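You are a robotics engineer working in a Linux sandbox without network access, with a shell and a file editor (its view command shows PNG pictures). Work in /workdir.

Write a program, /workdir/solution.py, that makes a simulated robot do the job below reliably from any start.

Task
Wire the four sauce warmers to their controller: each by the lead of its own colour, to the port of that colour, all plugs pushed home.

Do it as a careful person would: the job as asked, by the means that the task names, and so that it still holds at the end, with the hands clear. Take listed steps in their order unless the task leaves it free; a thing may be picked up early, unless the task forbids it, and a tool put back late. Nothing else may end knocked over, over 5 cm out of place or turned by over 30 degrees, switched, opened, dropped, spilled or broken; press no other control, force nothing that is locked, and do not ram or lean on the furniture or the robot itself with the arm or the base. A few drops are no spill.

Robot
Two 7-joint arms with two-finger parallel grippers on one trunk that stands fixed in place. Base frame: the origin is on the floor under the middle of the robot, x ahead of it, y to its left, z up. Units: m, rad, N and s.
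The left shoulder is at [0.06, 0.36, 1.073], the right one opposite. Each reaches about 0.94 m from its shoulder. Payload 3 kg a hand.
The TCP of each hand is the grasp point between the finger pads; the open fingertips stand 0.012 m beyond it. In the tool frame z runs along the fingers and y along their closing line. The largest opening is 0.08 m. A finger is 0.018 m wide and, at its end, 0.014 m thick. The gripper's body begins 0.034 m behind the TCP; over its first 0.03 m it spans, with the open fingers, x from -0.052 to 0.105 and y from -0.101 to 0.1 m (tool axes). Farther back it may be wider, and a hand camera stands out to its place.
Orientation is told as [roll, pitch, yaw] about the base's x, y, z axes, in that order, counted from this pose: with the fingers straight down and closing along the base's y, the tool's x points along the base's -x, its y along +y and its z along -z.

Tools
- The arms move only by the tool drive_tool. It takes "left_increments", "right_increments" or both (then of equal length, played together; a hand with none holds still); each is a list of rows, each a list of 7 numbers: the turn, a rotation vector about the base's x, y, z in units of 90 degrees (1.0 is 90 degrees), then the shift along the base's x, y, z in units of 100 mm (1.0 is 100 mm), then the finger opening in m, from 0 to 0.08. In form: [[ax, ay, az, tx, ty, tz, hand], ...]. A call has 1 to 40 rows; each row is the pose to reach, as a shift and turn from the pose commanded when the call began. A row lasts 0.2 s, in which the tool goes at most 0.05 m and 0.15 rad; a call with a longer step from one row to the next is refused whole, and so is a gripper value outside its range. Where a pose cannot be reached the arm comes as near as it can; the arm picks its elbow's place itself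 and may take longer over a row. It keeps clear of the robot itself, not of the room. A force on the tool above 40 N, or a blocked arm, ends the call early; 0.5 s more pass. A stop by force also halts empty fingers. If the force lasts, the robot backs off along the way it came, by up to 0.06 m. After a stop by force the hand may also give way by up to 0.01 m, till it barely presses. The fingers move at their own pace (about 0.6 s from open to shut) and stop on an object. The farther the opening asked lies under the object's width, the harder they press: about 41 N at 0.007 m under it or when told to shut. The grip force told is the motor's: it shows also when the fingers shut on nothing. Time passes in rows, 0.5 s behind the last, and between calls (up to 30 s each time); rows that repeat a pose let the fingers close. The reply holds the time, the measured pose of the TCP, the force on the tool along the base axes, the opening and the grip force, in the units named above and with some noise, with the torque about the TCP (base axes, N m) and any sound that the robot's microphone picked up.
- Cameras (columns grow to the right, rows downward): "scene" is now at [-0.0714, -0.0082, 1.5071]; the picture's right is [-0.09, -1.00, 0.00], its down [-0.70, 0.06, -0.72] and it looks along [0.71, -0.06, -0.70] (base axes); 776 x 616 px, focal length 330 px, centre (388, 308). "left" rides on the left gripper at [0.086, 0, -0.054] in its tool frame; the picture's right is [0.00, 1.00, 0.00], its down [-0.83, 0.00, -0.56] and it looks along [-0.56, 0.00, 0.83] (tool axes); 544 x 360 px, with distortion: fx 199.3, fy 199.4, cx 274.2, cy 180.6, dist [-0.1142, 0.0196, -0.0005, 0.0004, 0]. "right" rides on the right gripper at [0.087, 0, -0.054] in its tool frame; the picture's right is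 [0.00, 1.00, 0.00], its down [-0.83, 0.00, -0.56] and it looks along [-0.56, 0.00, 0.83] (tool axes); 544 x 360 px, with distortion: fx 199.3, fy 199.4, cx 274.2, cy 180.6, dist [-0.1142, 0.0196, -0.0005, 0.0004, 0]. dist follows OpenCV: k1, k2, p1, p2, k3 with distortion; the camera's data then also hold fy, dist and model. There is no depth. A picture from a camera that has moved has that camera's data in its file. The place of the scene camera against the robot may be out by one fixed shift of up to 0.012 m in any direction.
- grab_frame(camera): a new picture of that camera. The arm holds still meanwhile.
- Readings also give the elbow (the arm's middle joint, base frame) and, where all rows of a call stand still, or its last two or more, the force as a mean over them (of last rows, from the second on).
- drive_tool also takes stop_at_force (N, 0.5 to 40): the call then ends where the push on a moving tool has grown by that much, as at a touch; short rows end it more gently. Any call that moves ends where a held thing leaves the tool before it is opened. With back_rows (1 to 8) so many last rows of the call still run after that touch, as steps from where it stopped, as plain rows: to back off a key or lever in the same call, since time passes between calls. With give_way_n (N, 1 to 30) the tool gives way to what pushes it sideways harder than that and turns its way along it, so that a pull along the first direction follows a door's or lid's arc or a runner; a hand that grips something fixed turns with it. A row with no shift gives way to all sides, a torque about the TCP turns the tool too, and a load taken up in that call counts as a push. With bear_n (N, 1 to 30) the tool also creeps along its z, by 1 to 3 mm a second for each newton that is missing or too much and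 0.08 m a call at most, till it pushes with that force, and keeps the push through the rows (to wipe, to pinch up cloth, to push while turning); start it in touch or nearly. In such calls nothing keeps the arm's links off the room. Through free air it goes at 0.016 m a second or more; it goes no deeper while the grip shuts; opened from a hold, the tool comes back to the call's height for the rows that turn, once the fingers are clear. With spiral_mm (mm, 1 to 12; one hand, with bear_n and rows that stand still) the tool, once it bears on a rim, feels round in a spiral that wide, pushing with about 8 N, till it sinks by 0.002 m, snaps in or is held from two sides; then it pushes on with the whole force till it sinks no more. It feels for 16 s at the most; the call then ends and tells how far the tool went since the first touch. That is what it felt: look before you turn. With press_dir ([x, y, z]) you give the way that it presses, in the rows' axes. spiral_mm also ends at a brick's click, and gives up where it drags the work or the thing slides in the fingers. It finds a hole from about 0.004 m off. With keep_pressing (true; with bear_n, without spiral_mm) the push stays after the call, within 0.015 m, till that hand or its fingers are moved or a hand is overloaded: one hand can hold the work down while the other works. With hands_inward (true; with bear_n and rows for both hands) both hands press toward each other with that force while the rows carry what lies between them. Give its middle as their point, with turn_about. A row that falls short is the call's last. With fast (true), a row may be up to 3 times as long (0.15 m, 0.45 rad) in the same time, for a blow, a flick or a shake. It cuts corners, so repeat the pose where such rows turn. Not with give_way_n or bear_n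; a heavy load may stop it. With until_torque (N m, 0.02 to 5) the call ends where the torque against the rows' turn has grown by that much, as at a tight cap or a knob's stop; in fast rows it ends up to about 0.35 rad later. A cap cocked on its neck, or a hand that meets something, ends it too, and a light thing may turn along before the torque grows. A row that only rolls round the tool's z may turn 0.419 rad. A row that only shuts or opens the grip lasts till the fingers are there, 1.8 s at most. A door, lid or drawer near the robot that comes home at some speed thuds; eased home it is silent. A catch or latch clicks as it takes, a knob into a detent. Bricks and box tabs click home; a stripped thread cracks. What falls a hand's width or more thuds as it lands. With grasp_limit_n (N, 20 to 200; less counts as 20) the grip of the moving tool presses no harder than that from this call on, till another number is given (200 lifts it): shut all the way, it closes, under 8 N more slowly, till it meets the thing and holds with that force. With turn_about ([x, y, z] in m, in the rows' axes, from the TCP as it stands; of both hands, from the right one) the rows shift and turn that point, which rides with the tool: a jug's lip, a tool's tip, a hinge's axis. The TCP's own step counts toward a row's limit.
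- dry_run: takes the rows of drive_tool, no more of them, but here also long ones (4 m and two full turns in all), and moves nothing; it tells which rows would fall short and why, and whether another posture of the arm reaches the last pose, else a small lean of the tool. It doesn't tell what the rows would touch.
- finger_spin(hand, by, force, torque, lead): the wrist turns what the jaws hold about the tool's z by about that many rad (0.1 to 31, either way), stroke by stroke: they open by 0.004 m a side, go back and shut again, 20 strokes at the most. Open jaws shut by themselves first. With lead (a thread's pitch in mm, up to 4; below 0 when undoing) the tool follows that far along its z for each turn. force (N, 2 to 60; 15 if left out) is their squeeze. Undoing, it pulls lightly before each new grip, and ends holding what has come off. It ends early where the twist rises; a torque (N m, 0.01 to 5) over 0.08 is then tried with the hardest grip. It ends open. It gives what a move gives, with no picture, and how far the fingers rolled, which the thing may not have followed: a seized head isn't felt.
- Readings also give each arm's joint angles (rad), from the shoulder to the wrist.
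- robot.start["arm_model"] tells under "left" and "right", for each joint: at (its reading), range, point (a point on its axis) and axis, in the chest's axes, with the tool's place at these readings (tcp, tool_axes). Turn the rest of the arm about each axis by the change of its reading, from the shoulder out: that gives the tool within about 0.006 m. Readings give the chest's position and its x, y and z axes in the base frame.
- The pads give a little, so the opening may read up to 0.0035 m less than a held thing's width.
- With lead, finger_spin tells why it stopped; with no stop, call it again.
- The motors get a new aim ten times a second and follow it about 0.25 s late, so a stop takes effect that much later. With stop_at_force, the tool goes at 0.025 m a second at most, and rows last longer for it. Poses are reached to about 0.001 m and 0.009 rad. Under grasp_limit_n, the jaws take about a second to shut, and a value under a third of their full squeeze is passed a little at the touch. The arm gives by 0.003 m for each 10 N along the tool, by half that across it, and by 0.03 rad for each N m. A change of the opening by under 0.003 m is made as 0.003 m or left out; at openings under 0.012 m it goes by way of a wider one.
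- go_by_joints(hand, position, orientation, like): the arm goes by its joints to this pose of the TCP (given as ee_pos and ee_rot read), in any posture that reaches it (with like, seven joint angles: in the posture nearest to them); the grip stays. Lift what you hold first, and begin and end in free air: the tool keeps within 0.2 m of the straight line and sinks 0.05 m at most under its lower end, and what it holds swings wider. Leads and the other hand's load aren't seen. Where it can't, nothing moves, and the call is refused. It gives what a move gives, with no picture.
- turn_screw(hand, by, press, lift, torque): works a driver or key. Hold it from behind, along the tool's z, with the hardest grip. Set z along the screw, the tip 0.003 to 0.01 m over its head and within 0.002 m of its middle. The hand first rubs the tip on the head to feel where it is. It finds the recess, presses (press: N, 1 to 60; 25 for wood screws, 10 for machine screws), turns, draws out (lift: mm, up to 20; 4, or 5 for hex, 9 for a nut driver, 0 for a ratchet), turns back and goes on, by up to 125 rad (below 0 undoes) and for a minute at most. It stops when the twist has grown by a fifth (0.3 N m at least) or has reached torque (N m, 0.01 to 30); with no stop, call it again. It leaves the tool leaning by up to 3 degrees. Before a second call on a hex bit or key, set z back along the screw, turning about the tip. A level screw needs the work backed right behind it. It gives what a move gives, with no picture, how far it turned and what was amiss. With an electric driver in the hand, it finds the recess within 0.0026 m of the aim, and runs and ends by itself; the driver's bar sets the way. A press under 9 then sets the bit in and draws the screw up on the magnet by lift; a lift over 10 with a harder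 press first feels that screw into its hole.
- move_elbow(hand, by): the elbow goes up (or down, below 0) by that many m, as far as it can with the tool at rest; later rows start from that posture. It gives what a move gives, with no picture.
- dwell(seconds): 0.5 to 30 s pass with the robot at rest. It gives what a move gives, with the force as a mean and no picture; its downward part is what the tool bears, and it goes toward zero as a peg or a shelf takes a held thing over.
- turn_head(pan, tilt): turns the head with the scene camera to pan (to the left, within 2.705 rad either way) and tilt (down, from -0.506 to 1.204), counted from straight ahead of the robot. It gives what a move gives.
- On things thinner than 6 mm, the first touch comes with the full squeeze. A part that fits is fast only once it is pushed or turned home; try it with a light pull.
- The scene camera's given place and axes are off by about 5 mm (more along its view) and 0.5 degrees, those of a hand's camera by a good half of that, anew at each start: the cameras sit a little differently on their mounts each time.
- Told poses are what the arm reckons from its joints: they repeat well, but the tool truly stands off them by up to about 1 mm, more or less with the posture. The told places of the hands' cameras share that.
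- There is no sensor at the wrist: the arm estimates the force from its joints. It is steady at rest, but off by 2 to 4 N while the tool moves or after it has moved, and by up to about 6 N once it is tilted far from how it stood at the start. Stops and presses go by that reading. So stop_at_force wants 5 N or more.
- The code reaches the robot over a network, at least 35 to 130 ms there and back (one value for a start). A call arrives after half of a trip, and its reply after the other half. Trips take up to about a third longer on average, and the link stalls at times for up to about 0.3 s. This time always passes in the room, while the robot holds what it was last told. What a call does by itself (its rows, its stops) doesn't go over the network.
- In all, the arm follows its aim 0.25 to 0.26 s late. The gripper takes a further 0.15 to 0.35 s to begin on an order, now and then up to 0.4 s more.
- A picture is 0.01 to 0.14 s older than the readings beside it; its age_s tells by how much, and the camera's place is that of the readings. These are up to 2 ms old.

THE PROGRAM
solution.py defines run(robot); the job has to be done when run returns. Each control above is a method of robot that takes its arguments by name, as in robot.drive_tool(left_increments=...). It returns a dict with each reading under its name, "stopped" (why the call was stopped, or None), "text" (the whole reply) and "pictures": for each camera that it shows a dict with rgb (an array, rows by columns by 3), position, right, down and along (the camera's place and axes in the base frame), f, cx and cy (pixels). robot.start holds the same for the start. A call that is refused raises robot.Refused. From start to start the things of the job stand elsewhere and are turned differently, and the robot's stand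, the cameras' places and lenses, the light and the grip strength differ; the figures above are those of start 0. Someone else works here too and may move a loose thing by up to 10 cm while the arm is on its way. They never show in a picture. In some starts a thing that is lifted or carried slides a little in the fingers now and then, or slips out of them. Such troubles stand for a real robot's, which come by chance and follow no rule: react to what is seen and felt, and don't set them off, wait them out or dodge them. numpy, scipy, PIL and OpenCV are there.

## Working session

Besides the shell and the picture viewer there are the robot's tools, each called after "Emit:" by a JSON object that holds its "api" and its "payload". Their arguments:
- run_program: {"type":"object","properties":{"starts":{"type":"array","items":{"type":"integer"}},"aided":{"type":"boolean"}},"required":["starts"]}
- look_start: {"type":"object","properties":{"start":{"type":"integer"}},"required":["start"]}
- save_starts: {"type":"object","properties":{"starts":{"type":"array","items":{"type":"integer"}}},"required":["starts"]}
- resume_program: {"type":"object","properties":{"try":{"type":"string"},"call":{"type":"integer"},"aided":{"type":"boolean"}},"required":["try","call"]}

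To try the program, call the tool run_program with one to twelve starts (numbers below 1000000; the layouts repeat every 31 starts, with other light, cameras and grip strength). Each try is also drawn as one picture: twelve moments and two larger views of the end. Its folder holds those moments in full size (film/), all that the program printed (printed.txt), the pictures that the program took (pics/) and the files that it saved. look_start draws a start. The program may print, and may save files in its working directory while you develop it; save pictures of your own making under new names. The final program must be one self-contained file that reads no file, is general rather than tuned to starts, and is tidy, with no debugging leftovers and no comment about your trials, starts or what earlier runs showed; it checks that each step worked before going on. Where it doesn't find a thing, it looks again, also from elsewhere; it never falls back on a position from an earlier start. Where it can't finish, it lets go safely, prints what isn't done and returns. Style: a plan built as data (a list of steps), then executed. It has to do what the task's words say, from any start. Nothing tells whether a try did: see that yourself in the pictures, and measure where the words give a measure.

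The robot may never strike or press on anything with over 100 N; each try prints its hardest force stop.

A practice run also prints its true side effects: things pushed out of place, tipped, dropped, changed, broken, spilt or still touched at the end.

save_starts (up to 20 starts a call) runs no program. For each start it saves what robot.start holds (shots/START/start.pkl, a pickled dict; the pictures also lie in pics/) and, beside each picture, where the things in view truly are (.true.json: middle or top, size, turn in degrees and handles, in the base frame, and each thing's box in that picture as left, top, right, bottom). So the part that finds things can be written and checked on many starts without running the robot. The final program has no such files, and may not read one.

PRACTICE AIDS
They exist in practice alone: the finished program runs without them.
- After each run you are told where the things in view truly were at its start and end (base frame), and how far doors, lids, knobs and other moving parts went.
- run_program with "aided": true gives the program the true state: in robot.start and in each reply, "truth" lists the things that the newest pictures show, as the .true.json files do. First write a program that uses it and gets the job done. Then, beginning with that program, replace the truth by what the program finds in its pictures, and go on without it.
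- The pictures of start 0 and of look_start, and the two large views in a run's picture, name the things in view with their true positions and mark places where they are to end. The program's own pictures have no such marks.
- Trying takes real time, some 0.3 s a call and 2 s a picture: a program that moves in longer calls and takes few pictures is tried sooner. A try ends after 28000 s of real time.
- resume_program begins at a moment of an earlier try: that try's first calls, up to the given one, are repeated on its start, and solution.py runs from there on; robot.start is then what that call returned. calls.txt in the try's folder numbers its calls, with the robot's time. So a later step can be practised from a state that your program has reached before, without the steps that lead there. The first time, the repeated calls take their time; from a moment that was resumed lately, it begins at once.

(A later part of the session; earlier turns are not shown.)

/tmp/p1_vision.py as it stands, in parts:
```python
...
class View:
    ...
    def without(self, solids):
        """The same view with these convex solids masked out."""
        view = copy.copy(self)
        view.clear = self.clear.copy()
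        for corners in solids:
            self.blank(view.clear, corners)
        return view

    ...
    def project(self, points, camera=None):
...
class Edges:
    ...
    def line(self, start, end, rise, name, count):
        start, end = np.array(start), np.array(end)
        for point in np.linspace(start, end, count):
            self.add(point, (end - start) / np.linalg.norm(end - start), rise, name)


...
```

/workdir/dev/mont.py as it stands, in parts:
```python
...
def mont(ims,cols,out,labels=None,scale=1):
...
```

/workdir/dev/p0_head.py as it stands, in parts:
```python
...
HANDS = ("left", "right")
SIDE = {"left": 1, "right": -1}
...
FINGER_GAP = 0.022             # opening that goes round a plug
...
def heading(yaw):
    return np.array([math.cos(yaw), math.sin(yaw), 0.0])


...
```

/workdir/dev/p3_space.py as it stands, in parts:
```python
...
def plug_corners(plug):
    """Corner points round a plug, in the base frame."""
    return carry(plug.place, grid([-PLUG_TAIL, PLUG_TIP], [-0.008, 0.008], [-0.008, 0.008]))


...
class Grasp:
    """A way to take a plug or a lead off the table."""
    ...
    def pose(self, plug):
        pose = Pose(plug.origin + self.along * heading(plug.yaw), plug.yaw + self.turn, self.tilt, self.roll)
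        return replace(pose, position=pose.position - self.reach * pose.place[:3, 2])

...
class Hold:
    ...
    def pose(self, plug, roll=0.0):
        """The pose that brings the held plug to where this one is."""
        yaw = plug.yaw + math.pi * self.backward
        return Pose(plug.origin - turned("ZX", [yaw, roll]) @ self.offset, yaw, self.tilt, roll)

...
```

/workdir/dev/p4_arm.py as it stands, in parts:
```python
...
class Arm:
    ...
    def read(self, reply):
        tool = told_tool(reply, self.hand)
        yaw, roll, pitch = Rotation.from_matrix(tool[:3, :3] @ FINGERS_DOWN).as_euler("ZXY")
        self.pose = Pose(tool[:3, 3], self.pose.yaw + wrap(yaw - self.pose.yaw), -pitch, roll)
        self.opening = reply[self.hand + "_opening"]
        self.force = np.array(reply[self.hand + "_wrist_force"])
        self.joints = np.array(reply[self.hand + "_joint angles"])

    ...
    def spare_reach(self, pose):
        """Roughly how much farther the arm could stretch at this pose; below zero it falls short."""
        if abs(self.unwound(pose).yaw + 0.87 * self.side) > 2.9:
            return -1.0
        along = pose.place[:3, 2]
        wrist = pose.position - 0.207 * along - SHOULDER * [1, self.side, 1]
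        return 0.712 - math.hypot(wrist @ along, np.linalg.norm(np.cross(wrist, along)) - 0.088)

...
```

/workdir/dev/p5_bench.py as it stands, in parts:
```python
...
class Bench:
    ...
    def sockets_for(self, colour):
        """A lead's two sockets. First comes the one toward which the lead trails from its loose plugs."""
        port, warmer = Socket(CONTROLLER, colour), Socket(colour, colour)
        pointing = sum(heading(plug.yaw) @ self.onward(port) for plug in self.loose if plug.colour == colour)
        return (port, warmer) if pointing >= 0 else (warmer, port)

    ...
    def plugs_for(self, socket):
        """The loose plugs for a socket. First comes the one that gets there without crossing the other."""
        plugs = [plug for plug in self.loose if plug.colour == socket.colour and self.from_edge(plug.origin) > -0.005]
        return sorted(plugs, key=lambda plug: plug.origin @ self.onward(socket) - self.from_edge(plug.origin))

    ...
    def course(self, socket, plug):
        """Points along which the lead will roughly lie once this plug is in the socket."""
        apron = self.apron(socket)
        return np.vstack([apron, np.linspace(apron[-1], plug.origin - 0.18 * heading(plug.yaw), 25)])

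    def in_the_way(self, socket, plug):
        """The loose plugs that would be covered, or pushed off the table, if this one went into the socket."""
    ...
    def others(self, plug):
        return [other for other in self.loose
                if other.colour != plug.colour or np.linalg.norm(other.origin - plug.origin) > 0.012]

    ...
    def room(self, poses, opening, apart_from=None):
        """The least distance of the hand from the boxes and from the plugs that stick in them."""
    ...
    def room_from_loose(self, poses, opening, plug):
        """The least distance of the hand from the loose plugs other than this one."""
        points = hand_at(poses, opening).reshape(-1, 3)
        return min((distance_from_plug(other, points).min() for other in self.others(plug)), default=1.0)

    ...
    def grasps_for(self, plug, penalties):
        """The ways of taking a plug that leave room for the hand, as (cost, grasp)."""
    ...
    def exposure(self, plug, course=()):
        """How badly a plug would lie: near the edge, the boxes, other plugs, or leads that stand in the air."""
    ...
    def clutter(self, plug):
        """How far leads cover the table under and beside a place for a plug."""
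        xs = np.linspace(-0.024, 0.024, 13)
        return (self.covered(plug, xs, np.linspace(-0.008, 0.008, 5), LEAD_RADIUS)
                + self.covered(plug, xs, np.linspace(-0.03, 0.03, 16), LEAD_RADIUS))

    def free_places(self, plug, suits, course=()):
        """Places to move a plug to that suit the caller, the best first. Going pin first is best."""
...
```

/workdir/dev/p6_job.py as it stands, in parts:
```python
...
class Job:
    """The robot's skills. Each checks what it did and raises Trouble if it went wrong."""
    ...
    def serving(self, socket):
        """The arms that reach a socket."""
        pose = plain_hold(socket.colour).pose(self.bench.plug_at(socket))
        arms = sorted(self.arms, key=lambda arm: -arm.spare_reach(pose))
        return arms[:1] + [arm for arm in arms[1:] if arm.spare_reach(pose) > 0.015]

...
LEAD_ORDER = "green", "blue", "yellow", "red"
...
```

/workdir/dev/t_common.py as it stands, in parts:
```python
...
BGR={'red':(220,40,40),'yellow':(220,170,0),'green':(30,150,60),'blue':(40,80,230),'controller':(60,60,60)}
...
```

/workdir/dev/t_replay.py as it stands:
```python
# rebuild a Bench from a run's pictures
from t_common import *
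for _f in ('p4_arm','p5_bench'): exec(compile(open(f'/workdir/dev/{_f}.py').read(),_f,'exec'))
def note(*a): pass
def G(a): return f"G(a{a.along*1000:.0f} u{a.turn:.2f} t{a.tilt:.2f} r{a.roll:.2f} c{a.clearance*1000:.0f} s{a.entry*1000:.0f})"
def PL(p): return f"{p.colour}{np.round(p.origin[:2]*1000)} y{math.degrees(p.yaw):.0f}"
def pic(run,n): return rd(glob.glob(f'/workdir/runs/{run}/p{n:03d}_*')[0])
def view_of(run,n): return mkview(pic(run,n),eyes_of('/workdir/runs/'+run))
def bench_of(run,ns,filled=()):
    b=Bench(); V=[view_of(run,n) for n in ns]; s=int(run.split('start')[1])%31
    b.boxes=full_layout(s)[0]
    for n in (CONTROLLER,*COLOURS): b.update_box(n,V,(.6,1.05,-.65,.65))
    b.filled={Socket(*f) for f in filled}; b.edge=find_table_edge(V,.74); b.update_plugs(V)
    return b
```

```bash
            raise Trouble(f"the {plug.colour} plug isn't where it seemed to be")
        plug = near[0]
        penalties = {kind: 2.0 * tries[kind] for kind in ("direct", "sliding")}
        choice = self.cheapest([(cost, grasp.pose(plug), grasp) for cost, grasp in bench.grasps_for(plug, penalties)], takers)
        note('take', plug, *((choice[0], choice[1].hand, choice[3]) if choice else ()))
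        if choice and choice[0] < 3.8 + 2 * tries["towing"] + 2 * tries["raking"]:
            _, arm, _, grasp = choice
            tries[grasp.kind] += 1
            self.pick_up(arm, plug, grasp)
            tries.clear()
            return arm
        tries["direct"] = tries["sliding"] = 0
        by_a_box = min(distance_from_box(box, plug.origin) for box in bench.boxes.values()) < 0.07
        if by_a_box and tries["raking"] <= tries["towing"]:
            tries["raking"] += 1
            self.rake(plug)
        else:
            tries["towing"] += 1
            self.tow(trace_lead(bench.views, plug, 0.2, bench.table_z), plug.origin, PLUG_TAIL)
        return None

    def pick_up(self, arm, plug, grasp):
        """Take a plug by the sides of its body."""
        bench = self.bench
        hover = grasp.pose(plug).shifted(up=0.04)
        self.travel(arm, hover, grasp.opening)
        self.descend(arm, hover)
        seen, agreeing = fit_plug([bench.views[-1], arm.look()], plug, [0.003, 0.003, 0.002, 0.15, 0.08])
        note('hover', seen, agreeing)
        if agreeing < 0.4 or np.linalg.norm((seen.origin - plug.origin)[:2]) > 0.006:
            raise Trouble(f"the {plug.colour} plug isn't where it was")
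        raised = max(0.0, seen.origin[2] - bench.table_z - PLUG_HALF_WIDTH - 0.0015)
        plug = replace(seen, origin=bench.at_height(seen.origin, PLUG_HALF_WIDTH + raised))
        entry = grasp.entry_pose(plug)
        arm.haul(entry.shifted(up=0.04)) if grasp.entry else arm.go(entry.shifted(up=0.025), 0.01)
        if arm.feel(entry, enough=0.006) > 0.006:
            raise Trouble(f"the fingers met something beside the {plug.colour} plug")
        if grasp.entry:
            arm.feel(grasp.pose(plug).at_height(arm.pose.position[2] + 0.0005))
        arm.grip(0.0)
        if not 0.0105 < arm.opening < 0.0135:
            note('opening', arm.opening)
            arm.grip(grasp.opening)
            raise Trouble(f"the fingers didn't shut on the {plug.colour} plug")
        offset = turned("ZX", [arm.pose.yaw, arm.pose.roll]).T @ (plug.origin - arm.pose.position)
        arm.hold = Hold(plug.colour, offset * [1, 0, 1], grasp.tilt, grasp.backward, sure=not grasp.entry)
        note('hold', arm.hold.offset * 1000, arm.opening)
        bench.loose = bench.others(plug)
        bench.views = [view.without([plug_corners(plug)]) for view in bench.views]
        if grasp.entry:
            arm.haul(entry.at_height(arm.pose.position[2] + 0.003))

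    def put_down(self, arm, takers, course=()):
        """Lay the held plug on a free place, off a lead's course, where a taker gets it with the plain grasp."""
        bench, hold = self.bench, arm.hold

        def in_reach(place):
            return (arm.spare_reach(hold.pose(place)) > 0.01
                    and max(taker.spare_reach(Grasp().pose(place)) for taker in takers) > 0.03)

        for place in bench.free_places(hold.plug(arm.pose), in_reach, course):
            pose = hold.pose(place)
            if (bench.room([pose, Grasp().pose(place)], FINGER_GAP) > 0.008
                    and bench.room_from_loose([pose, Grasp().pose(place)], FINGER_GAP, place) > 0.005):
                note('put', place, bench.exposure(place, course), bench.clutter(place))
                self.carry_to(arm, pose)
                if arm.feel(pose, 6.0, 0.006) > 0.015:
                    raise Trouble(f"the {hold.colour} plug didn't get down to the table")
                return self.let_go(arm)
        raise Trouble(f"there is no free place for the {hold.colour} plug")

    def let_go(self, arm):
        arm.grip(FINGER_GAP)
        arm.hold = None
        arm.go(arm.pose.shifted(up=0.03), 0.01)

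    def tow(self, spots, end, beyond):
        """Pinch a lead at one of its spots and draw it along the table, so that its plug comes into the open.

        The spots lead back to the end, where the plug lies or the lead leaves the table;
        beyond is the length of lead from the first spot on.
        """
        bench = self.bench
        choice = self.cheapest(bench.pinches_for(spots), self.arms)
        if choice is None:
            raise Trouble("there is no room to pinch the lead")
        _, arm, pose, index = choice
        goals = bench.tow_goals(pose.shifted(up=0.012), end, beyond + TRACE_STEP * index, spots[0].colour)
        goal = next((goal for goal in goals if arm.spare_reach(goal) > 0.01), None)
        note('tow', choice[0], arm.hand, pose, index, goal)
        if goal is None:
            raise Trouble(f"there is no room to draw the {spots[0].colour} lead out")
        self.travel(arm, pose, FINGER_GAP)
        if arm.feel(pose, 6.0, 0.003) > 0.005:
            raise Trouble(f"the fingers met something beside the {spots[0].colour} lead")
        arm.grip(0.0)
        note('pinched', arm.opening)
        try:
            arm.haul(arm.pose.at_height(goal.position[2]))
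            arm.haul(goal)
            arm.feel(goal.shifted(up=-0.008))
        finally:
            self.let_go(arm)

    def rake(self, plug):
        """Draw a plug a little toward the robot with shut fingers."""
        pose = self.bench.rake_for(plug)
        arm = max(self.arms, key=lambda arm: arm.spare_reach(pose))
        note('rake', pose, self.bench.room([pose], 0.0))
        if self.bench.room([pose], 0.0) < 0:
            raise Trouble(f"there is no room behind the {plug.colour} plug")
        self.travel(arm, pose, 0.0)
        if arm.feel(pose, enough=0.006) > 0.006:
            raise Trouble(f"the fingers didn't get behind the {plug.colour} plug")
        arm.feel(arm.pose.shifted(-0.035), 10.0)
        arm.go(arm.pose.shifted(0.004), 0.01)

    # -------- plugging in

    def serving(self, socket):
        """The arms that reach a socket."""
        pose = plain_hold(socket.colour).pose(self.bench.plug_at(socket))
        arms = sorted(self.arms, key=lambda arm: -arm.spare_reach(pose))
        return arms[:1] + [arm for arm in arms[1:] if arm.spare_reach(pose) > 0.015]

    def fits(self, arm, socket):
        """Whether the arm can plug in as it holds the plug now."""
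        hold = arm.hold
        if hold.backward or not hold.sure or arm not in self.serving(socket):
            return False
        room, roll, _ = self.bench.approach_for(socket, hold)
        best_room, best_roll, _ = self.bench.approach_for(socket, plain_hold(hold.colour))
        return (room > min(0.002, best_room - 0.002) and abs(roll) < abs(best_roll) + 0.25
                and arm.spare_reach(hold.pose(self.bench.plug_at(socket), roll)) > 0.005)

    def line_up(self, arm, socket):
        """Bring the held plug in front of a socket, measuring both on the way. Returns the roll."""
        bench = self.bench
        for _ in range(4):
            _, roll, gap = bench.approach_for(socket, arm.hold)
            aim = bench.plug_at(socket, gap)
            pose = arm.hold.pose(aim, roll).shifted(up=0.055)
            self.carry_to(arm, pose)
            self.descend(arm, pose)
            view = arm.look().without([plug_corners(arm.hold.plug(arm.pose))])
            if not bench.update_box(socket.box, [view]):
                note('box not seen from 55')
                self.rise(arm)
                bench.update_box(socket.box, [arm.look()], around(bench.boxes[socket.box].origin, 0.13))
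            elif np.linalg.norm(bench.plug_at(socket, gap).origin - aim.origin) < 0.008:
                bench.update_boxes_near(view, aim.origin)
                self.descend(arm, arm.hold.pose(bench.plug_at(socket, gap), roll))
                self.check_hold(arm)
                return roll
        raise Trouble(f"{socket} isn't in sight")

    def check_hold(self, arm):
        """See how the plug sits in the fingers now."""
        hold = arm.hold
        slip = measure_slip(arm.look(), hold)
        note('slip', slip, arm.opening)
        if slip is None or abs(slip) > 0.006 or arm.opening < 0.009:
            raise Trouble(f"the {hold.colour} plug isn't properly in the fingers")
        arm.hold = replace(hold, offset=hold.offset + UP * (slip - np.clip(slip / 2, -0.0007, 0.0007)))

    def push(self, arm, socket, depth, firmly):
        """Push the held plug on step by step from a depth. Tells whether the pin went in.

        The pin leans down on its socket as it gets tight, which keeps the box from sliding.
        """
        axes = turned("z", self.bench.plug_at(socket).yaw)
        start, idle, leaning, entered, after_snap = arm.pose.position - depth * axes[:, 0], arm.force, 0.0, True, 0
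        resistance = aside = support = 0.0
        self.bench.felt_home.discard(socket)
        for _ in range(24):
            lean = np.clip((min(resistance - 3, 19) - support) / 2000, 0.0, 0.0025) * (depth > 0.002 and leaning < 0.013)
            give = (aside - np.clip(aside, -3, 3)) / 10000
            ahead = 0.001 if lean > 0.002 else 0.002
            reply = arm.nudge(axes @ [ahead, give, -lean])
            progress = (arm.pose.position - start) @ axes[:, 0] - depth
            depth, leaning = depth + progress, leaning + lean
            resistance, aside, support = (arm.force - idle) @ axes * [-1, 1, 1]
            note('   push %.1f' % (depth * 1000), (arm.force - idle) @ axes, 'snap' if 'snap' in reply["text"] else '', '%.1f' % (1000 * leaning), '%.1f' % (1000 * (arm.pose.position - start)[2]))
            after_snap += "snap" in reply["text"] or after_snap > 0
            if after_snap or resistance > 28 and depth > 0.007:
                self.bench.felt_home.add(socket)
            if after_snap > 2 or reply["stopped"] or resistance > 28 or depth > PIN_LENGTH + 0.009:
                break
            if depth < 0.003 and progress < 0.2 * ahead and resistance > (13 if firmly else 7):
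                entered = False
                break
        if not reply["stopped"]:
            arm.nudge(axes @ [-0.00025 * max(resistance, 0.0), 0.0, min(leaning, 0.0003 * max(support, 0.0))])
        return entered

    def plug_in(self, arm, socket):
        """Push the held plug home, trying a little higher and lower if it meets the rim."""
        bench = self.bench
        roll = self.line_up(arm, socket)
        aim = bench.plug_at(socket, PIN_LENGTH + 0.003)
        for up, firmly in ((0.0, False), (-0.003, False), (0.003, False), (0.0, True), (-0.006, False), (0.006, False)):
            pose = arm.hold.pose(aim, roll).shifted(up=up)
            arm.go(pose.shifted(-0.002).at_height(arm.pose.position[2]), 0.004)
            arm.go(pose, 0.003)
            depth = (arm.pose.position - pose.position) @ heading(aim.yaw) - 0.003
            note('probe', up, turned('z', -aim.yaw) @ (arm.pose.position - pose.position) * 1000)
            if self.push(arm, socket, depth, firmly):
                self.let_go(arm)
                bench.filled.add(socket)
                return self.inspect(socket)
        arm.go(arm.pose.shifted(-0.008), 0.004)
        raise Trouble(f"the plug doesn't go into {socket}")

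    def press_home(self, socket):
        """Take hold of a plug that stands out of its socket, and push it in."""
        bench, arm, hold = self.bench, self.serving(socket)[0], plain_hold(socket.colour)
        self.pressed[socket] += 1
        _, roll, _ = bench.approach_for(socket, hold)
        pose = hold.pose(bench.plug_at(socket, 0.005), roll)
        self.travel(arm, pose, FINGER_GAP)
        self.descend(arm, pose)
        arm.grip(0.0)
        if arm.opening > 0.009:
            self.push(arm, socket, PIN_LENGTH - 0.005, True)
        self.let_go(arm)
        self.inspect(socket)

    # -------- deciding what to do next

    def fetch(self, socket):
        """Do one thing that brings a plug of its colour nearer to a socket."""
        bench = self.bench
        self.survey(socket.colour)
        for rough in bench.plugs_for(socket):
            self.look_closely(rough.origin)
            if bench.plugs_for(socket):
                break
        else:
            return self.retrieve(socket)
        plug = bench.plugs_for(socket)[0]
        blockers = bench.in_the_way(socket, plug)
        note('fetch', socket, *bench.plugs_for(socket), '| way', *blockers)
        if blockers and self.cleared[socket] < 4:
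            self.cleared[socket] += 1
            takers = self.serving(socket.partner) if blockers[0].colour == socket.colour else self.arms
            arm = self.take(blockers[0], self.arms)
            if arm:
                self.put_down(arm, takers, bench.course(socket, plug))
            return
        arm = self.take(plug, self.serving(socket))
        if arm and self.fits(arm, socket):
            self.plug_in(arm, socket)
        elif arm:
            self.put_down(arm, self.serving(socket))

    def retrieve(self, socket):
        """Bring a plug that isn't seen back into view, by its lead."""
        bench = self.bench

        def trace():
            spots = trace_lead(bench.views, bench.plug_at(socket.partner), LEAD_LENGTH - 0.03, bench.table_z)
            spots = itertools.takewhile(lambda spot: bench.from_edge(spot.origin) > 0, spots)
            return [replace(spot, yaw=wrap(spot.yaw + math.pi)) for spot in spots][::-1]

        if socket.partner in bench.filled and len(trace()) > 10:
            self.look_closely(trace()[10].origin)
            spots = trace()
            if bench.plugs_for(socket):
                return
            if spots:
                return self.tow(spots, spots[0].origin, LEAD_LENGTH + PLUG_TAIL - TRACE_STEP * len(spots))
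        raise Trouble(f"found no loose {socket.colour} plug")

    def recover(self):
        """Free the hands after trouble."""
        for arm in self.arms:
            if arm.hold and arm.opening > 0.009:
                with contextlib.suppress(Trouble):
                    self.put_down(arm, self.arms)
            if arm.hold and arm.opening > 0.009:
                with contextlib.suppress(Trouble):
                    arm.feel(arm.pose.at_height(self.bench.table_z + 0.016), 6.0)
            if arm.hold:
                self.let_go(arm)

    def connect(self, socket):
        """Get a plug of its colour home in a socket."""
        bench = self.bench
        self.tries.clear()
        for _ in range(12):
            if socket in bench.home or socket in bench.filled and self.pressed[socket] >= 3:
                break
            try:
                self.press_home(socket) if socket in bench.filled else self.fetch(socket)
            except Trouble as trouble:
                note('TROUBLE', socket, trouble)
                self.recover()
        if socket not in bench.home:
            raise Trouble(f"no plug is home in {socket}")


LEAD_ORDER = "green", "blue", "yellow", "red"


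def wiring_plan(job):
    """The steps: lead by lead both its sockets; after that each socket once more, checked."""
    sockets = [socket for colour in LEAD_ORDER for socket in job.bench.sockets_for(colour)]
    return ([(job.connect, socket) for socket in sockets]
            + [step for socket in sockets for step in ((job.inspect, socket), (job.connect, socket))])


def execute(plan):
    for action, *arguments in plan:
        try:
            note('STEP', action.__name__, *arguments)
            action(*arguments)
        except Trouble as trouble:
            print("Trouble:", trouble)


def run(robot):
    job = Job(robot)
    execute([(job.calibrate,), (job.survey,), (job.feel_table,)])
    note('table', job.bench.table_z)
    execute(wiring_plan(job))
    execute([(job.stand_clear,)])
    print("home:", len(job.bench.home))
E
python3 - <<'E'
def sub(f,a,b,n=1):
    s=open(f).read(); assert s.count(a)>=1,(f,a); open(f,'w').write(s.replace(a,b,n))
sub('p3_space.py','''

def plain_hold(''','''
    def plug(self, pose):
        """Where the held plug is at a pose of the hand."""
        origin = pose.position + turned("ZX", [pose.yaw, pose.roll]) @ self.offset
        return Plug(self.colour, origin, pose.yaw + math.pi * self.backward)


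def plain_hold(''')
sub('p5_bench.py','''    def update_near(self, view, point):
        """Take in a close view of the things round a point."""
        for name, box in list(self.boxes.items()):
            if distance_from_box(box, point) < 0.16:
                self.update_box(name, [view], tolerance=0.003)
''','''    def update_boxes_near(self, view, point):
        for name, box in list(self.boxes.items()):
            if distance_from_box(box, point) < 0.16:
                self.update_box(name, [view], tolerance=0.003)

    def update_near(self, view, point):
        """Take in a close view of the things round a point."""
        self.update_boxes_near(view, point)
''')
sub('p2_plugs.py','''    step, ahead = 0.004, np.arange(0.002, 0.03, 0.002)
''','''    ahead = np.arange(0.002, 0.03, 0.002)
''')
sub('p2_plugs.py','len(spots) * step < length','len(spots) * TRACE_STEP < length'); sub('p2_plugs.py','0.35 * step)','0.35 * TRACE_STEP)')
sub('p0_head.py','EDGE_MARGIN =','TRACE_STEP = 0.004             # between the spots at which a lead is traced\nEDGE_MARGIN =')
sub('x_tail.py',"c{a.clearance*1000:.0f})","c{a.clearance*1000:.0f} e{a.entry*1000:.0f})")
sub('x_tail.py',"    if _SPY.truth:\n","""    if a[0] == 'TROUBLE':
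        _SPY.troubles += 1
        if _SPY.troubles > MAX_TROUBLES: raise Abort('troubles')
    if a[0] in ('fetch', 'STEP') and _SPY.last['clock'] > MAX_CLOCK: raise Abort('clock')
    if _SPY.truth:
""")
sub('x_tail.py',"    _SPY = Spy(robot)\n    try: _run(_SPY)\n","    _SPY = Spy(robot); _SPY.troubles = 0\n    try: _run(_SPY)\n    except Abort as e: print('abort', e)\n")
sub('x_tail.py',"def _fmt(a):","MAX_TROUBLES, MAX_CLOCK = 4, 1100\nclass Abort(Exception): pass\ndef _fmt(a):")
E
sed -i 's/getattr(a,.slide.,0)/a.entry/' t_replay.py; ./build.sh dev
```

```text
1886 solution.py
```

```bash
cd /workdir/dev; cat > t_tmp.py <<'E'
from t_replay import *
exec(compile(open('p6_job.py').read(),'p6','exec'))
ims=[];lab=[]
class A_(Arm):
    def __init__(s,h): s.hand,s.side=h,SIDE[h]
arms=[A_(h) for h in HANDS]
job=Job.__new__(Job); job.arms=arms
for s in (0,3,5,9,12,16,17,20,26):
    run=f'015_start{s}'
    ns=[]
    for h in HANDS:
        for n in range(1,14):
            d=pic(run,n)
            if d['cam']==h and abs(d[h+'_ee_pos'][2]-.98)<.015 and abs(d[h+'_ee_rot'][1])<.1: ns.append(n); break
    b=bench_of(run,ns); job.bench=b; V=list(b.views)
    res=.0016; X,Y=np.meshgrid(np.arange(.86,.47,-res),np.arange(.48,-.48,-res),indexing='ij'); P=np.dstack([X,Y,0*X+.744])
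    im=np.where((Y>0)[...,None],*[cv2.remap(v.picture['rgb'],v.project(P).astype(np.float32),None,cv2.INTER_CUBIC) for v in V]).copy()
    px=lambda p:(int((.48-p[1])/res),int((.86-p[0])/res))
    out=[]
    for c in LEAD_ORDER:
        S,S2=b.sockets_for(c); PS=b.plugs_for(S)
        if not PS: out.append(c+' none'); continue
        W=b.in_the_way(S,PS[0]); b.views=V[::-1] if PS[0].origin[1]>0 else V
        t=time.time(); o=sorted(b.grasps_for(PS[0],{'direct':0,'sliding':0}),key=lambda o:o[0]); t1=time.time()-t
        txt=f"{c[0]}:{S.box[0]} {len(PS)} "+('%.1f'%o[0][0]+('s' if o[0][1].entry else '') if o else '-')
        for w in W:
            keep=list(b.loose); b.loose=b.others(w); b.views=[v.without([plug_corners(w)]) for v in V]
            takers=job.serving(S2) if w.colour==c else arms; me=arms[int(w.origin[1]<0)]; co=b.course(S,PS[0]); t=time.time()
            L=b.free_places(w,lambda p:me.spare_reach(Grasp().pose(p))>.01 and max(a.spare_reach(Grasp().pose(p)) for a in takers)>.03,co)
            p=next(p for p in L if b.room([Grasp().pose(p)],FINGER_GAP)>.008 and b.room_from_loose([Grasp().pose(p)],FINGER_GAP,p)>.005)
            txt+=f" mv {w.colour[0]} e{b.exposure(p,co):.2f} c{b.clutter(p):.2f} {time.time()-t:.0f}s"
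            cv2.line(im,px(w.origin),px(p.origin),(255,255,255),1); cv2.arrowedLine(im,px(p.origin-.02*heading(p.yaw)),px(p.origin+.02*heading(p.yaw)),tuple(int(.6*k) for k in BGR[w.colour]),3,tipLength=.3)
            b.loose=keep+[p]; b.loose.remove(p) if False else None; b.loose=keep
        b.views=V; b.filled|={S,S2}; b.loose=[p for p in b.loose if p.colour!=c]; out.append(txt)
    print(s,' | '.join(out)); ims.append(im); lab.append(s)
mont(ims,3,'a.png',lab)
E
python3 t_tmp.py
```

```text
0 g:g 2 0.1 | b:c 2 0.2 mv b e0.01 c0.00 1s | y:y 2 0.5 | r:c 2 0.2
3 g:g 2 0.6 | b:c 2 0.3 | y:y 2 0.0 | r:c 2 0.0 mv r e0.08 c0.00 1s
5 g:g 2 0.8 | b:c 2 1.4 mv b e0.00 c0.00 1s mv y e0.01 c0.00 2s | y:y 2 1.0 | r:c 2 0.9
9 g:g 2 0.8 mv r e0.01 c0.00 2s | b:c 2 1.9 mv b e0.00 c0.01 1s mv y e0.00 c0.00 1s | y:y 2 0.3 | r:c 2 1.1 mv r e0.05 c0.00 1s
12 g:g 2 - | b:c 2 0.3 mv b e0.00 c0.00 1s mv r e0.00 c0.00 1s mv r e0.00 c0.00 1s | y:y 2 0.0 | r:c 2 1.0 mv r e0.00 c0.00 1s
16 g:g 2 0.9 | b:c 2 0.3 mv b e0.00 c0.00 1s mv r e0.00 c0.00 1s mv r e0.00 c0.00 1s | y:y 2 0.4 | r:c 2 4.0 mv r e0.00 c0.00 1s
17 g:g 2 0.5 | b:c 2 0.8 mv b e0.01 c0.00 1s | y:y 2 - mv y e0.00 c0.00 2s | r:c 2 0.0
20 g:g 2 0.5 | b:c 2 0.3 mv b e0.02 c0.02 1s mv r e0.00 c0.00 1s | y:y 2 0.1 | r:c 2 0.4
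26 g:g 2 1.0 | b:c 2 1.4 mv b e0.02 c0.17 1s mv r e0.04 c0.13 1s | y:y 2 0.2 | r:c 2 0.2
```

View /workdir/dev/a.png

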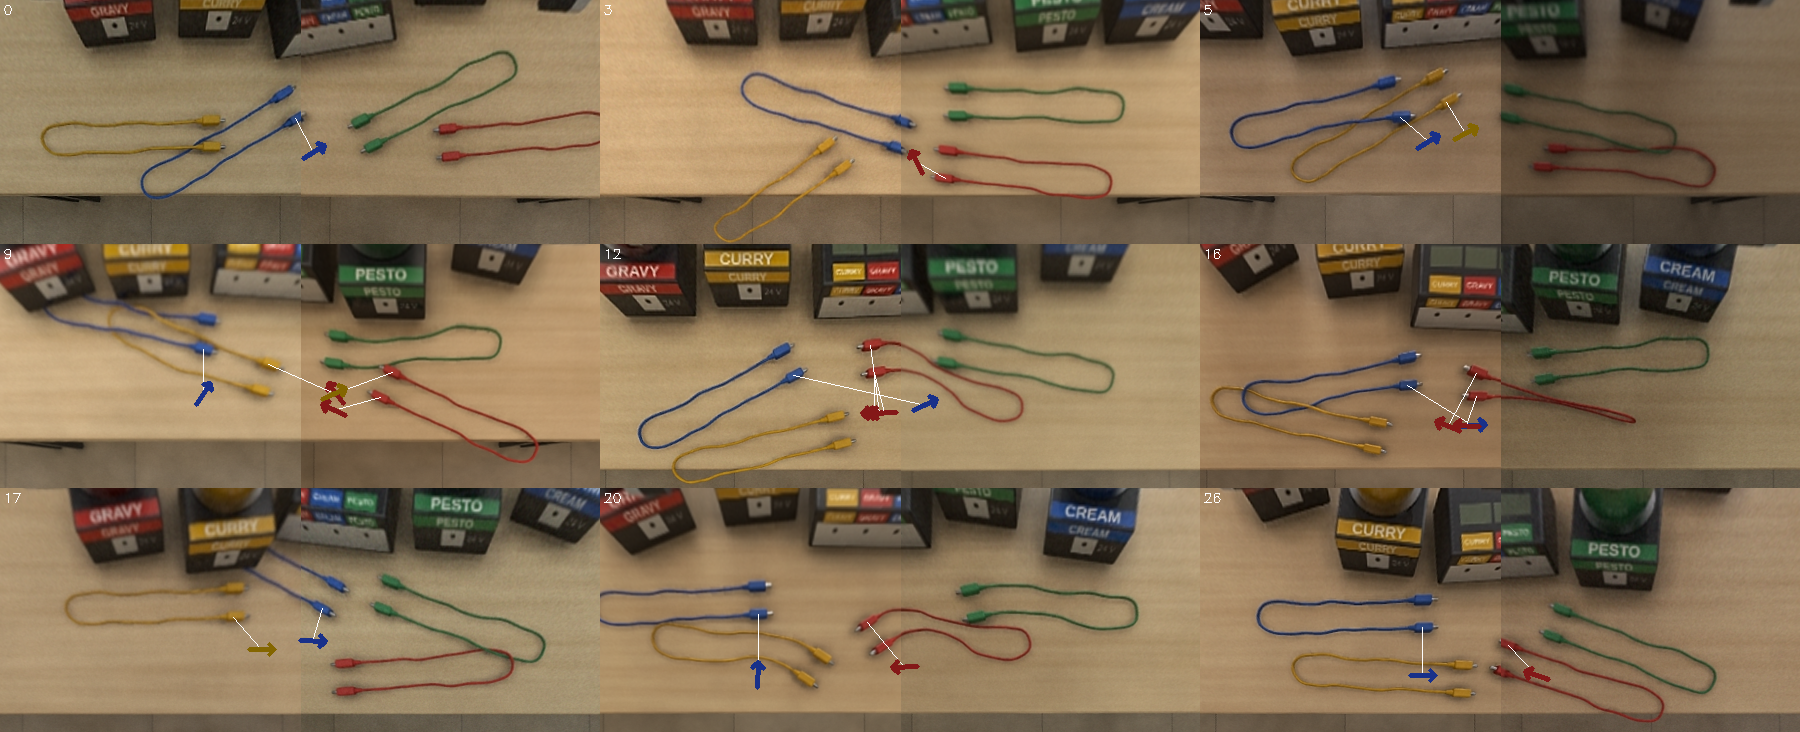

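```bash
cd /workdir/dev && wc -l p*.py x_*.py && cat p0_head.py p3_space.py
```

```text
  119 p0_head.py
  428 p1_vision.py
  163 p2_plugs.py
  171 p3_space.py
  149 p4_arm.py
  296 p5_bench.py
  505 p6_job.py
   26 x_log.py
   29 x_tail.py
 1886 total
"""Wire four sauce warmers to their controller, each by the lead of its own colour.

The hand cameras are first calibrated on the robot's own fingertips. The boxes and
plugs are then found by fitting their shapes to the pictures. The plan is a list of
steps, one for each socket: fetch a plug of its colour, push it home, check the seat.
"""
import collections
import contextlib
import copy
import functools
import itertools
import math
from dataclasses import dataclass, field, replace

import cv2
import numpy as np
from scipy.optimize import least_squares
from scipy.spatial.transform import Rotation

HANDS = ("left", "right")
SIDE = {"left": 1, "right": -1}
UP = np.array([0.0, 0.0, 1.0])
CONTROLLER = "controller"      # the warmers go by their colours

# Sizes of the things, in metres.
BENCH_HEIGHT = 0.74            # first guess for the search; then measured by touch
SOCKET_HEIGHT = 0.0342         # over the table
BASE_HEIGHT = 0.062            # of the controller, and of a warmer without its pot
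WARMER_SIZE = 0.13, 0.115      # depth and width
CONTROLLER_SIZE = 0.12, 0.2
POT_SETBACK = 0.077            # of the pot's axis behind the warmer's front
POT = (0.043, 0.12), (0.012, 0.137)   # radius and top of the pot and of its knob
PORT_PITCH = 0.0444
PLUG_HALF_WIDTH = 0.0065
PLUG_HALF_LENGTH = 0.0135      # of the square body
PLUG_TIP = 0.0235              # from the middle of the body
PLUG_TAIL = 0.0245
PLUG_ROUNDING = 0.002
PIN_LENGTH = PLUG_TIP - PLUG_HALF_LENGTH
LEAD_LENGTH = 0.51
LEAD_RADIUS = 0.002
TRACE_STEP = 0.004             # between the spots at which a lead is traced
EDGE_MARGIN = 0.03             # a plug nearer to the table's edge isn't safe from falling
APRON = 0.085                  # how far behind a plugged-in plug its lead comes down to the table

# The hand.
FINGERTIP = 0.012              # beyond the TCP
FINGER_GAP = 0.022             # opening that goes round a plug
SHOULDER = np.array([0.06, 0.36, 1.073])
TILT = 0.3                     # at work; keeps the gripper's body back from the pots
TRAVEL_HEIGHT = 0.17           # of the TCP over the table; clears the pots
CARRY_HEIGHTS = 0.098, 0.115, 0.135, TRAVEL_HEIGHT   # the lower, the less the rest of the lead stirs

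# Turns of the hand against a plug, and its leans as (tilt, roll), that a grasp may have.
GRASP_TURNS = [spin + turn for spin in (0.0, math.pi) for turn in (0.0, 0.22, -0.22, 0.45, -0.45)]
GRASP_LEANS = [(tilt, roll) for tilt in (TILT, 0.15, 0.0) for roll in (0.0, 0.12, -0.12, 0.23, -0.23, 0.33, -0.33)]

# Where along a covered plug the open fingers may come down, to slide up to its body from there.
GRASP_ENTRIES = -0.024, -0.034, -0.046, 0.036, 0.048

# Shifts of the places from which the hands look over the table: ahead, outward, up.
VANTAGE_SHIFTS = (0.0, 0.0, 0.0), (0.02, 0.2, 0.0), (-0.05, 0.09, -0.04), (0.04, -0.07, -0.05)

# Colours as (log red/green, log green/blue).
WOOD = np.array([0.18, 0.27])
COLOURS = {
    "green": np.array([-0.50, 0.42]),
    "blue": np.array([-0.37, -0.50]),
    "yellow": np.array([0.32, 1.15]),
    "red": np.array([1.00, 0.20]),
}


# ---------------------------------------------------------------- geometry

def heading(yaw):
    return np.array([math.cos(yaw), math.sin(yaw), 0.0])


def leftward(yaw):
    return heading(yaw + math.pi / 2)


def wrap(angle):
    return (angle + math.pi) % (2 * math.pi) - math.pi


def turned(order, angles):
    return Rotation.from_euler(order, angles).as_matrix()


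def frame(axes, origin):
    matrix = np.eye(4)
    matrix[:3, :3], matrix[:3, 3] = axes, origin
    return matrix


def carry(matrix, points):
    """Points given in a frame, as seen from outside it."""
    return np.asarray(points) @ matrix[:3, :3].T + matrix[:3, 3]


def grid(*axes):
    return np.array(list(itertools.product(*axes)), float)


def ramp(values, low, high):
    return np.clip((values - low) / (high - low), 0.0, 1.0)


FINGERS_DOWN = np.diag([-1.0, 1.0, -1.0])


def told_tool(readings, hand):
    """The tool's frame from a set of readings."""
    axes = turned("xyz", readings[hand + "_ee_rot"]) @ FINGERS_DOWN
    return frame(axes, readings[hand + "_ee_pos"])




# ---------------------------------------------------------------- room for the hand

@dataclass(frozen=True)
class Pose:
    """A pose of the tool. Tilt swings the fingers ahead; roll turns it about the heading."""
    position: np.ndarray
    yaw: float
    tilt: float = TILT
    roll: float = 0.0

    @property
    def place(self):
        return frame(turned("ZXY", [self.yaw, self.roll, -self.tilt]) @ FINGERS_DOWN, self.position)

    def shifted(self, ahead=0.0, left=0.0, up=0.0):
        shift = ahead * heading(self.yaw) + left * leftward(self.yaw) + up * UP
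        return replace(self, position=self.position + shift)

    def at_height(self, z):
        return self.shifted(up=z - self.position[2])

    def steps_to(self, goal, stride, turn=0.13):
        """Evenly spaced poses up to the goal."""
        first, last = (np.array([*pose.position, pose.yaw, pose.tilt, pose.roll]) for pose in (self, goal))
        change = last - first
        count = math.ceil(max(np.linalg.norm(change[:3]) / stride, np.linalg.norm(change[3:]) / turn, 1))
        return [Pose(state[:3], *state[3:]) for state in np.linspace(first, last, count + 1)[1:]]


def hand_points():
    """Points over the gripper's body, its camera and the wrist, in the tool frame."""
    points = [grid([0.075, 0.093, 0.11], [-0.02, 0.0, 0.02], [-0.04, -0.06, -0.08])]
    for y in np.linspace(-0.102, 0.102, 21):
        front = np.interp(abs(y), [0.018, 0.102], [-0.052, -0.021])
        back = np.interp(abs(y), [0.03, 0.102], [0.032, 0.021])
        points.append(grid(np.linspace(front, back, 5), [y], [-0.034]))
        points.append(grid([front, back], [y], [-0.055, -0.075, -0.1]))
    for angle in np.arange(12) * math.pi / 6:
        points.append(grid([0.05 * math.cos(angle)], [0.05 * math.sin(angle)], [-0.11, -0.14]))
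    return np.vstack(points)


HAND_POINTS = hand_points()


@functools.lru_cache(maxsize=64)
def finger_points(opening):
    """Points over both fingers, in the tool frame."""
    tips = grid([-0.009, 0.009], opening / 2 + np.array([0.0, 0.014]), [FINGERTIP, 0.006, 0.0, -0.01])
    roots = grid([-0.011, 0.011], [opening / 2 + 0.027], [-0.024])
    one = np.vstack([tips, roots])
    return np.vstack([one, one * [1, -1, 1]])


def hand_at(poses, opening):
    """Points over the whole hand at each of these poses, in the base frame."""
    points = np.vstack([HAND_POINTS, finger_points(opening)])
    return np.array([carry(pose.place, points) for pose in poses])


def outside_by(excess):
    """Distance from a solid, given how far points lie beyond each of its bounds."""
    return np.linalg.norm(np.maximum(excess, 0), axis=-1) + np.minimum(excess.max(-1), 0)


def distance_from_box(box, points):
    local = carry(np.linalg.inv(box.place), points) + SOCKET_HEIGHT * UP
    depth, width = WARMER_SIZE if box.is_warmer else CONTROLLER_SIZE
    half = np.array([depth, width, BASE_HEIGHT]) / 2
    distance = outside_by(np.abs(local - half * [1, 0, 1]) - half)
    if box.is_warmer:
        from_axis = np.hypot(local[..., 0] - POT_SETBACK, local[..., 1])
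        for radius, top in POT:
            distance = np.minimum(distance, outside_by(np.stack([from_axis - radius, local[..., 2] - top], -1)))
    return distance


def distance_from_plug(plug, points):
    local = carry(np.linalg.inv(plug.place), points)
    return outside_by(np.abs(local) - [PLUG_TIP, PLUG_HALF_WIDTH, PLUG_HALF_WIDTH])


def plug_corners(plug):
    """Corner points round a plug, in the base frame."""
    return carry(plug.place, grid([-PLUG_TAIL, PLUG_TIP], [-0.008, 0.008], [-0.008, 0.008]))


def plug_body(plug):
    """The corners of a plug's square body, with a margin for blur."""
    return carry(plug.place, grid([-0.016, 0.016], [-0.009, 0.009], [-0.0065, 0.0075]))


def box_outlines(box):
    """Corner points of each convex part of a box, in the base frame."""
    depth, width = WARMER_SIZE if box.is_warmer else CONTROLLER_SIZE
    parts = [grid([0, depth], [-width / 2, width / 2], [0.004, BASE_HEIGHT])]
    if box.is_warmer:
        (radius, top), _ = POT
        ring = [heading(angle) * (radius + 0.004) + [POT_SETBACK, 0, 0] for angle in np.arange(12) * math.pi / 6]
        parts.append(np.vstack([ring + BASE_HEIGHT * UP, ring + top * UP]))
    return [carry(box.place, part - SOCKET_HEIGHT * UP) for part in parts]


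def footprint(box):
    """Points over the middle of a box's base, in the base frame."""
    depth, width = WARMER_SIZE if box.is_warmer else CONTROLLER_SIZE
    return carry(box.place, grid(depth * np.linspace(0.1, 0.9, 5), width * np.linspace(-0.4, 0.4, 5), [0.0]))


@dataclass(frozen=True)
class Grasp:
    """A way to take a plug or a lead off the table."""
    along: float = 0.0          # where the fingers meet it, from its middle toward the pin
    turn: float = 0.0           # of the hand against it; it swings into line as the fingers shut
    tilt: float = TILT
    roll: float = 0.0
    clearance: float = 0.001    # of the fingertips over what it lies on
    entry: float = 0.0          # how far along from there they come down, to push a covering lead off

    @property
    def kind(self):
        return "sliding" if self.entry else "direct"

    @property
    def opening(self):
        return FINGER_GAP * (1 + abs(math.tan(self.turn)))

    @property
    def backward(self):
        return math.cos(self.turn) < 0

    @property
    def reach(self):
        """How far beyond the TCP the plug's axis comes to lie."""
        place = Pose(np.zeros(3), 0.0, self.tilt, self.roll).place
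        lowest = carry(place, finger_points(self.opening))[:, 2].min()
        return (self.clearance - PLUG_HALF_WIDTH - lowest) / -place[2, 2]

    def pose(self, plug):
        pose = Pose(plug.origin + self.along * heading(plug.yaw), plug.yaw + self.turn, self.tilt, self.roll)
        return replace(pose, position=pose.position - self.reach * pose.place[:3, 2])

    def entry_pose(self, plug):
        return replace(self, along=self.along + self.entry).pose(plug)


@dataclass(frozen=True)
class Hold:
    """How a plug sits in the fingers."""
    colour: str
    offset: np.ndarray          # of its middle from the TCP: ahead, left, up
    tilt: float                 # of the tool when the plug is level
    backward: bool = False      # the pin points at the camera
    sure: bool = True           # the plug can't have moved since it was last seen

    def pose(self, plug, roll=0.0):
        """The pose that brings the held plug to where this one is."""
        yaw = plug.yaw + math.pi * self.backward
        return Pose(plug.origin - turned("ZX", [yaw, roll]) @ self.offset, yaw, self.tilt, roll)

    def plug(self, pose):
        """Where the held plug is at a pose of the hand."""
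        origin = pose.position + turned("ZX", [pose.yaw, pose.roll]) @ self.offset
        return Plug(self.colour, origin, pose.yaw + math.pi * self.backward)


def plain_hold(colour):
    """The hold that the plain grasp gives."""
    return Hold(colour, Grasp().reach * np.array([math.sin(TILT), 0.0, -math.cos(TILT)]), TILT)
```

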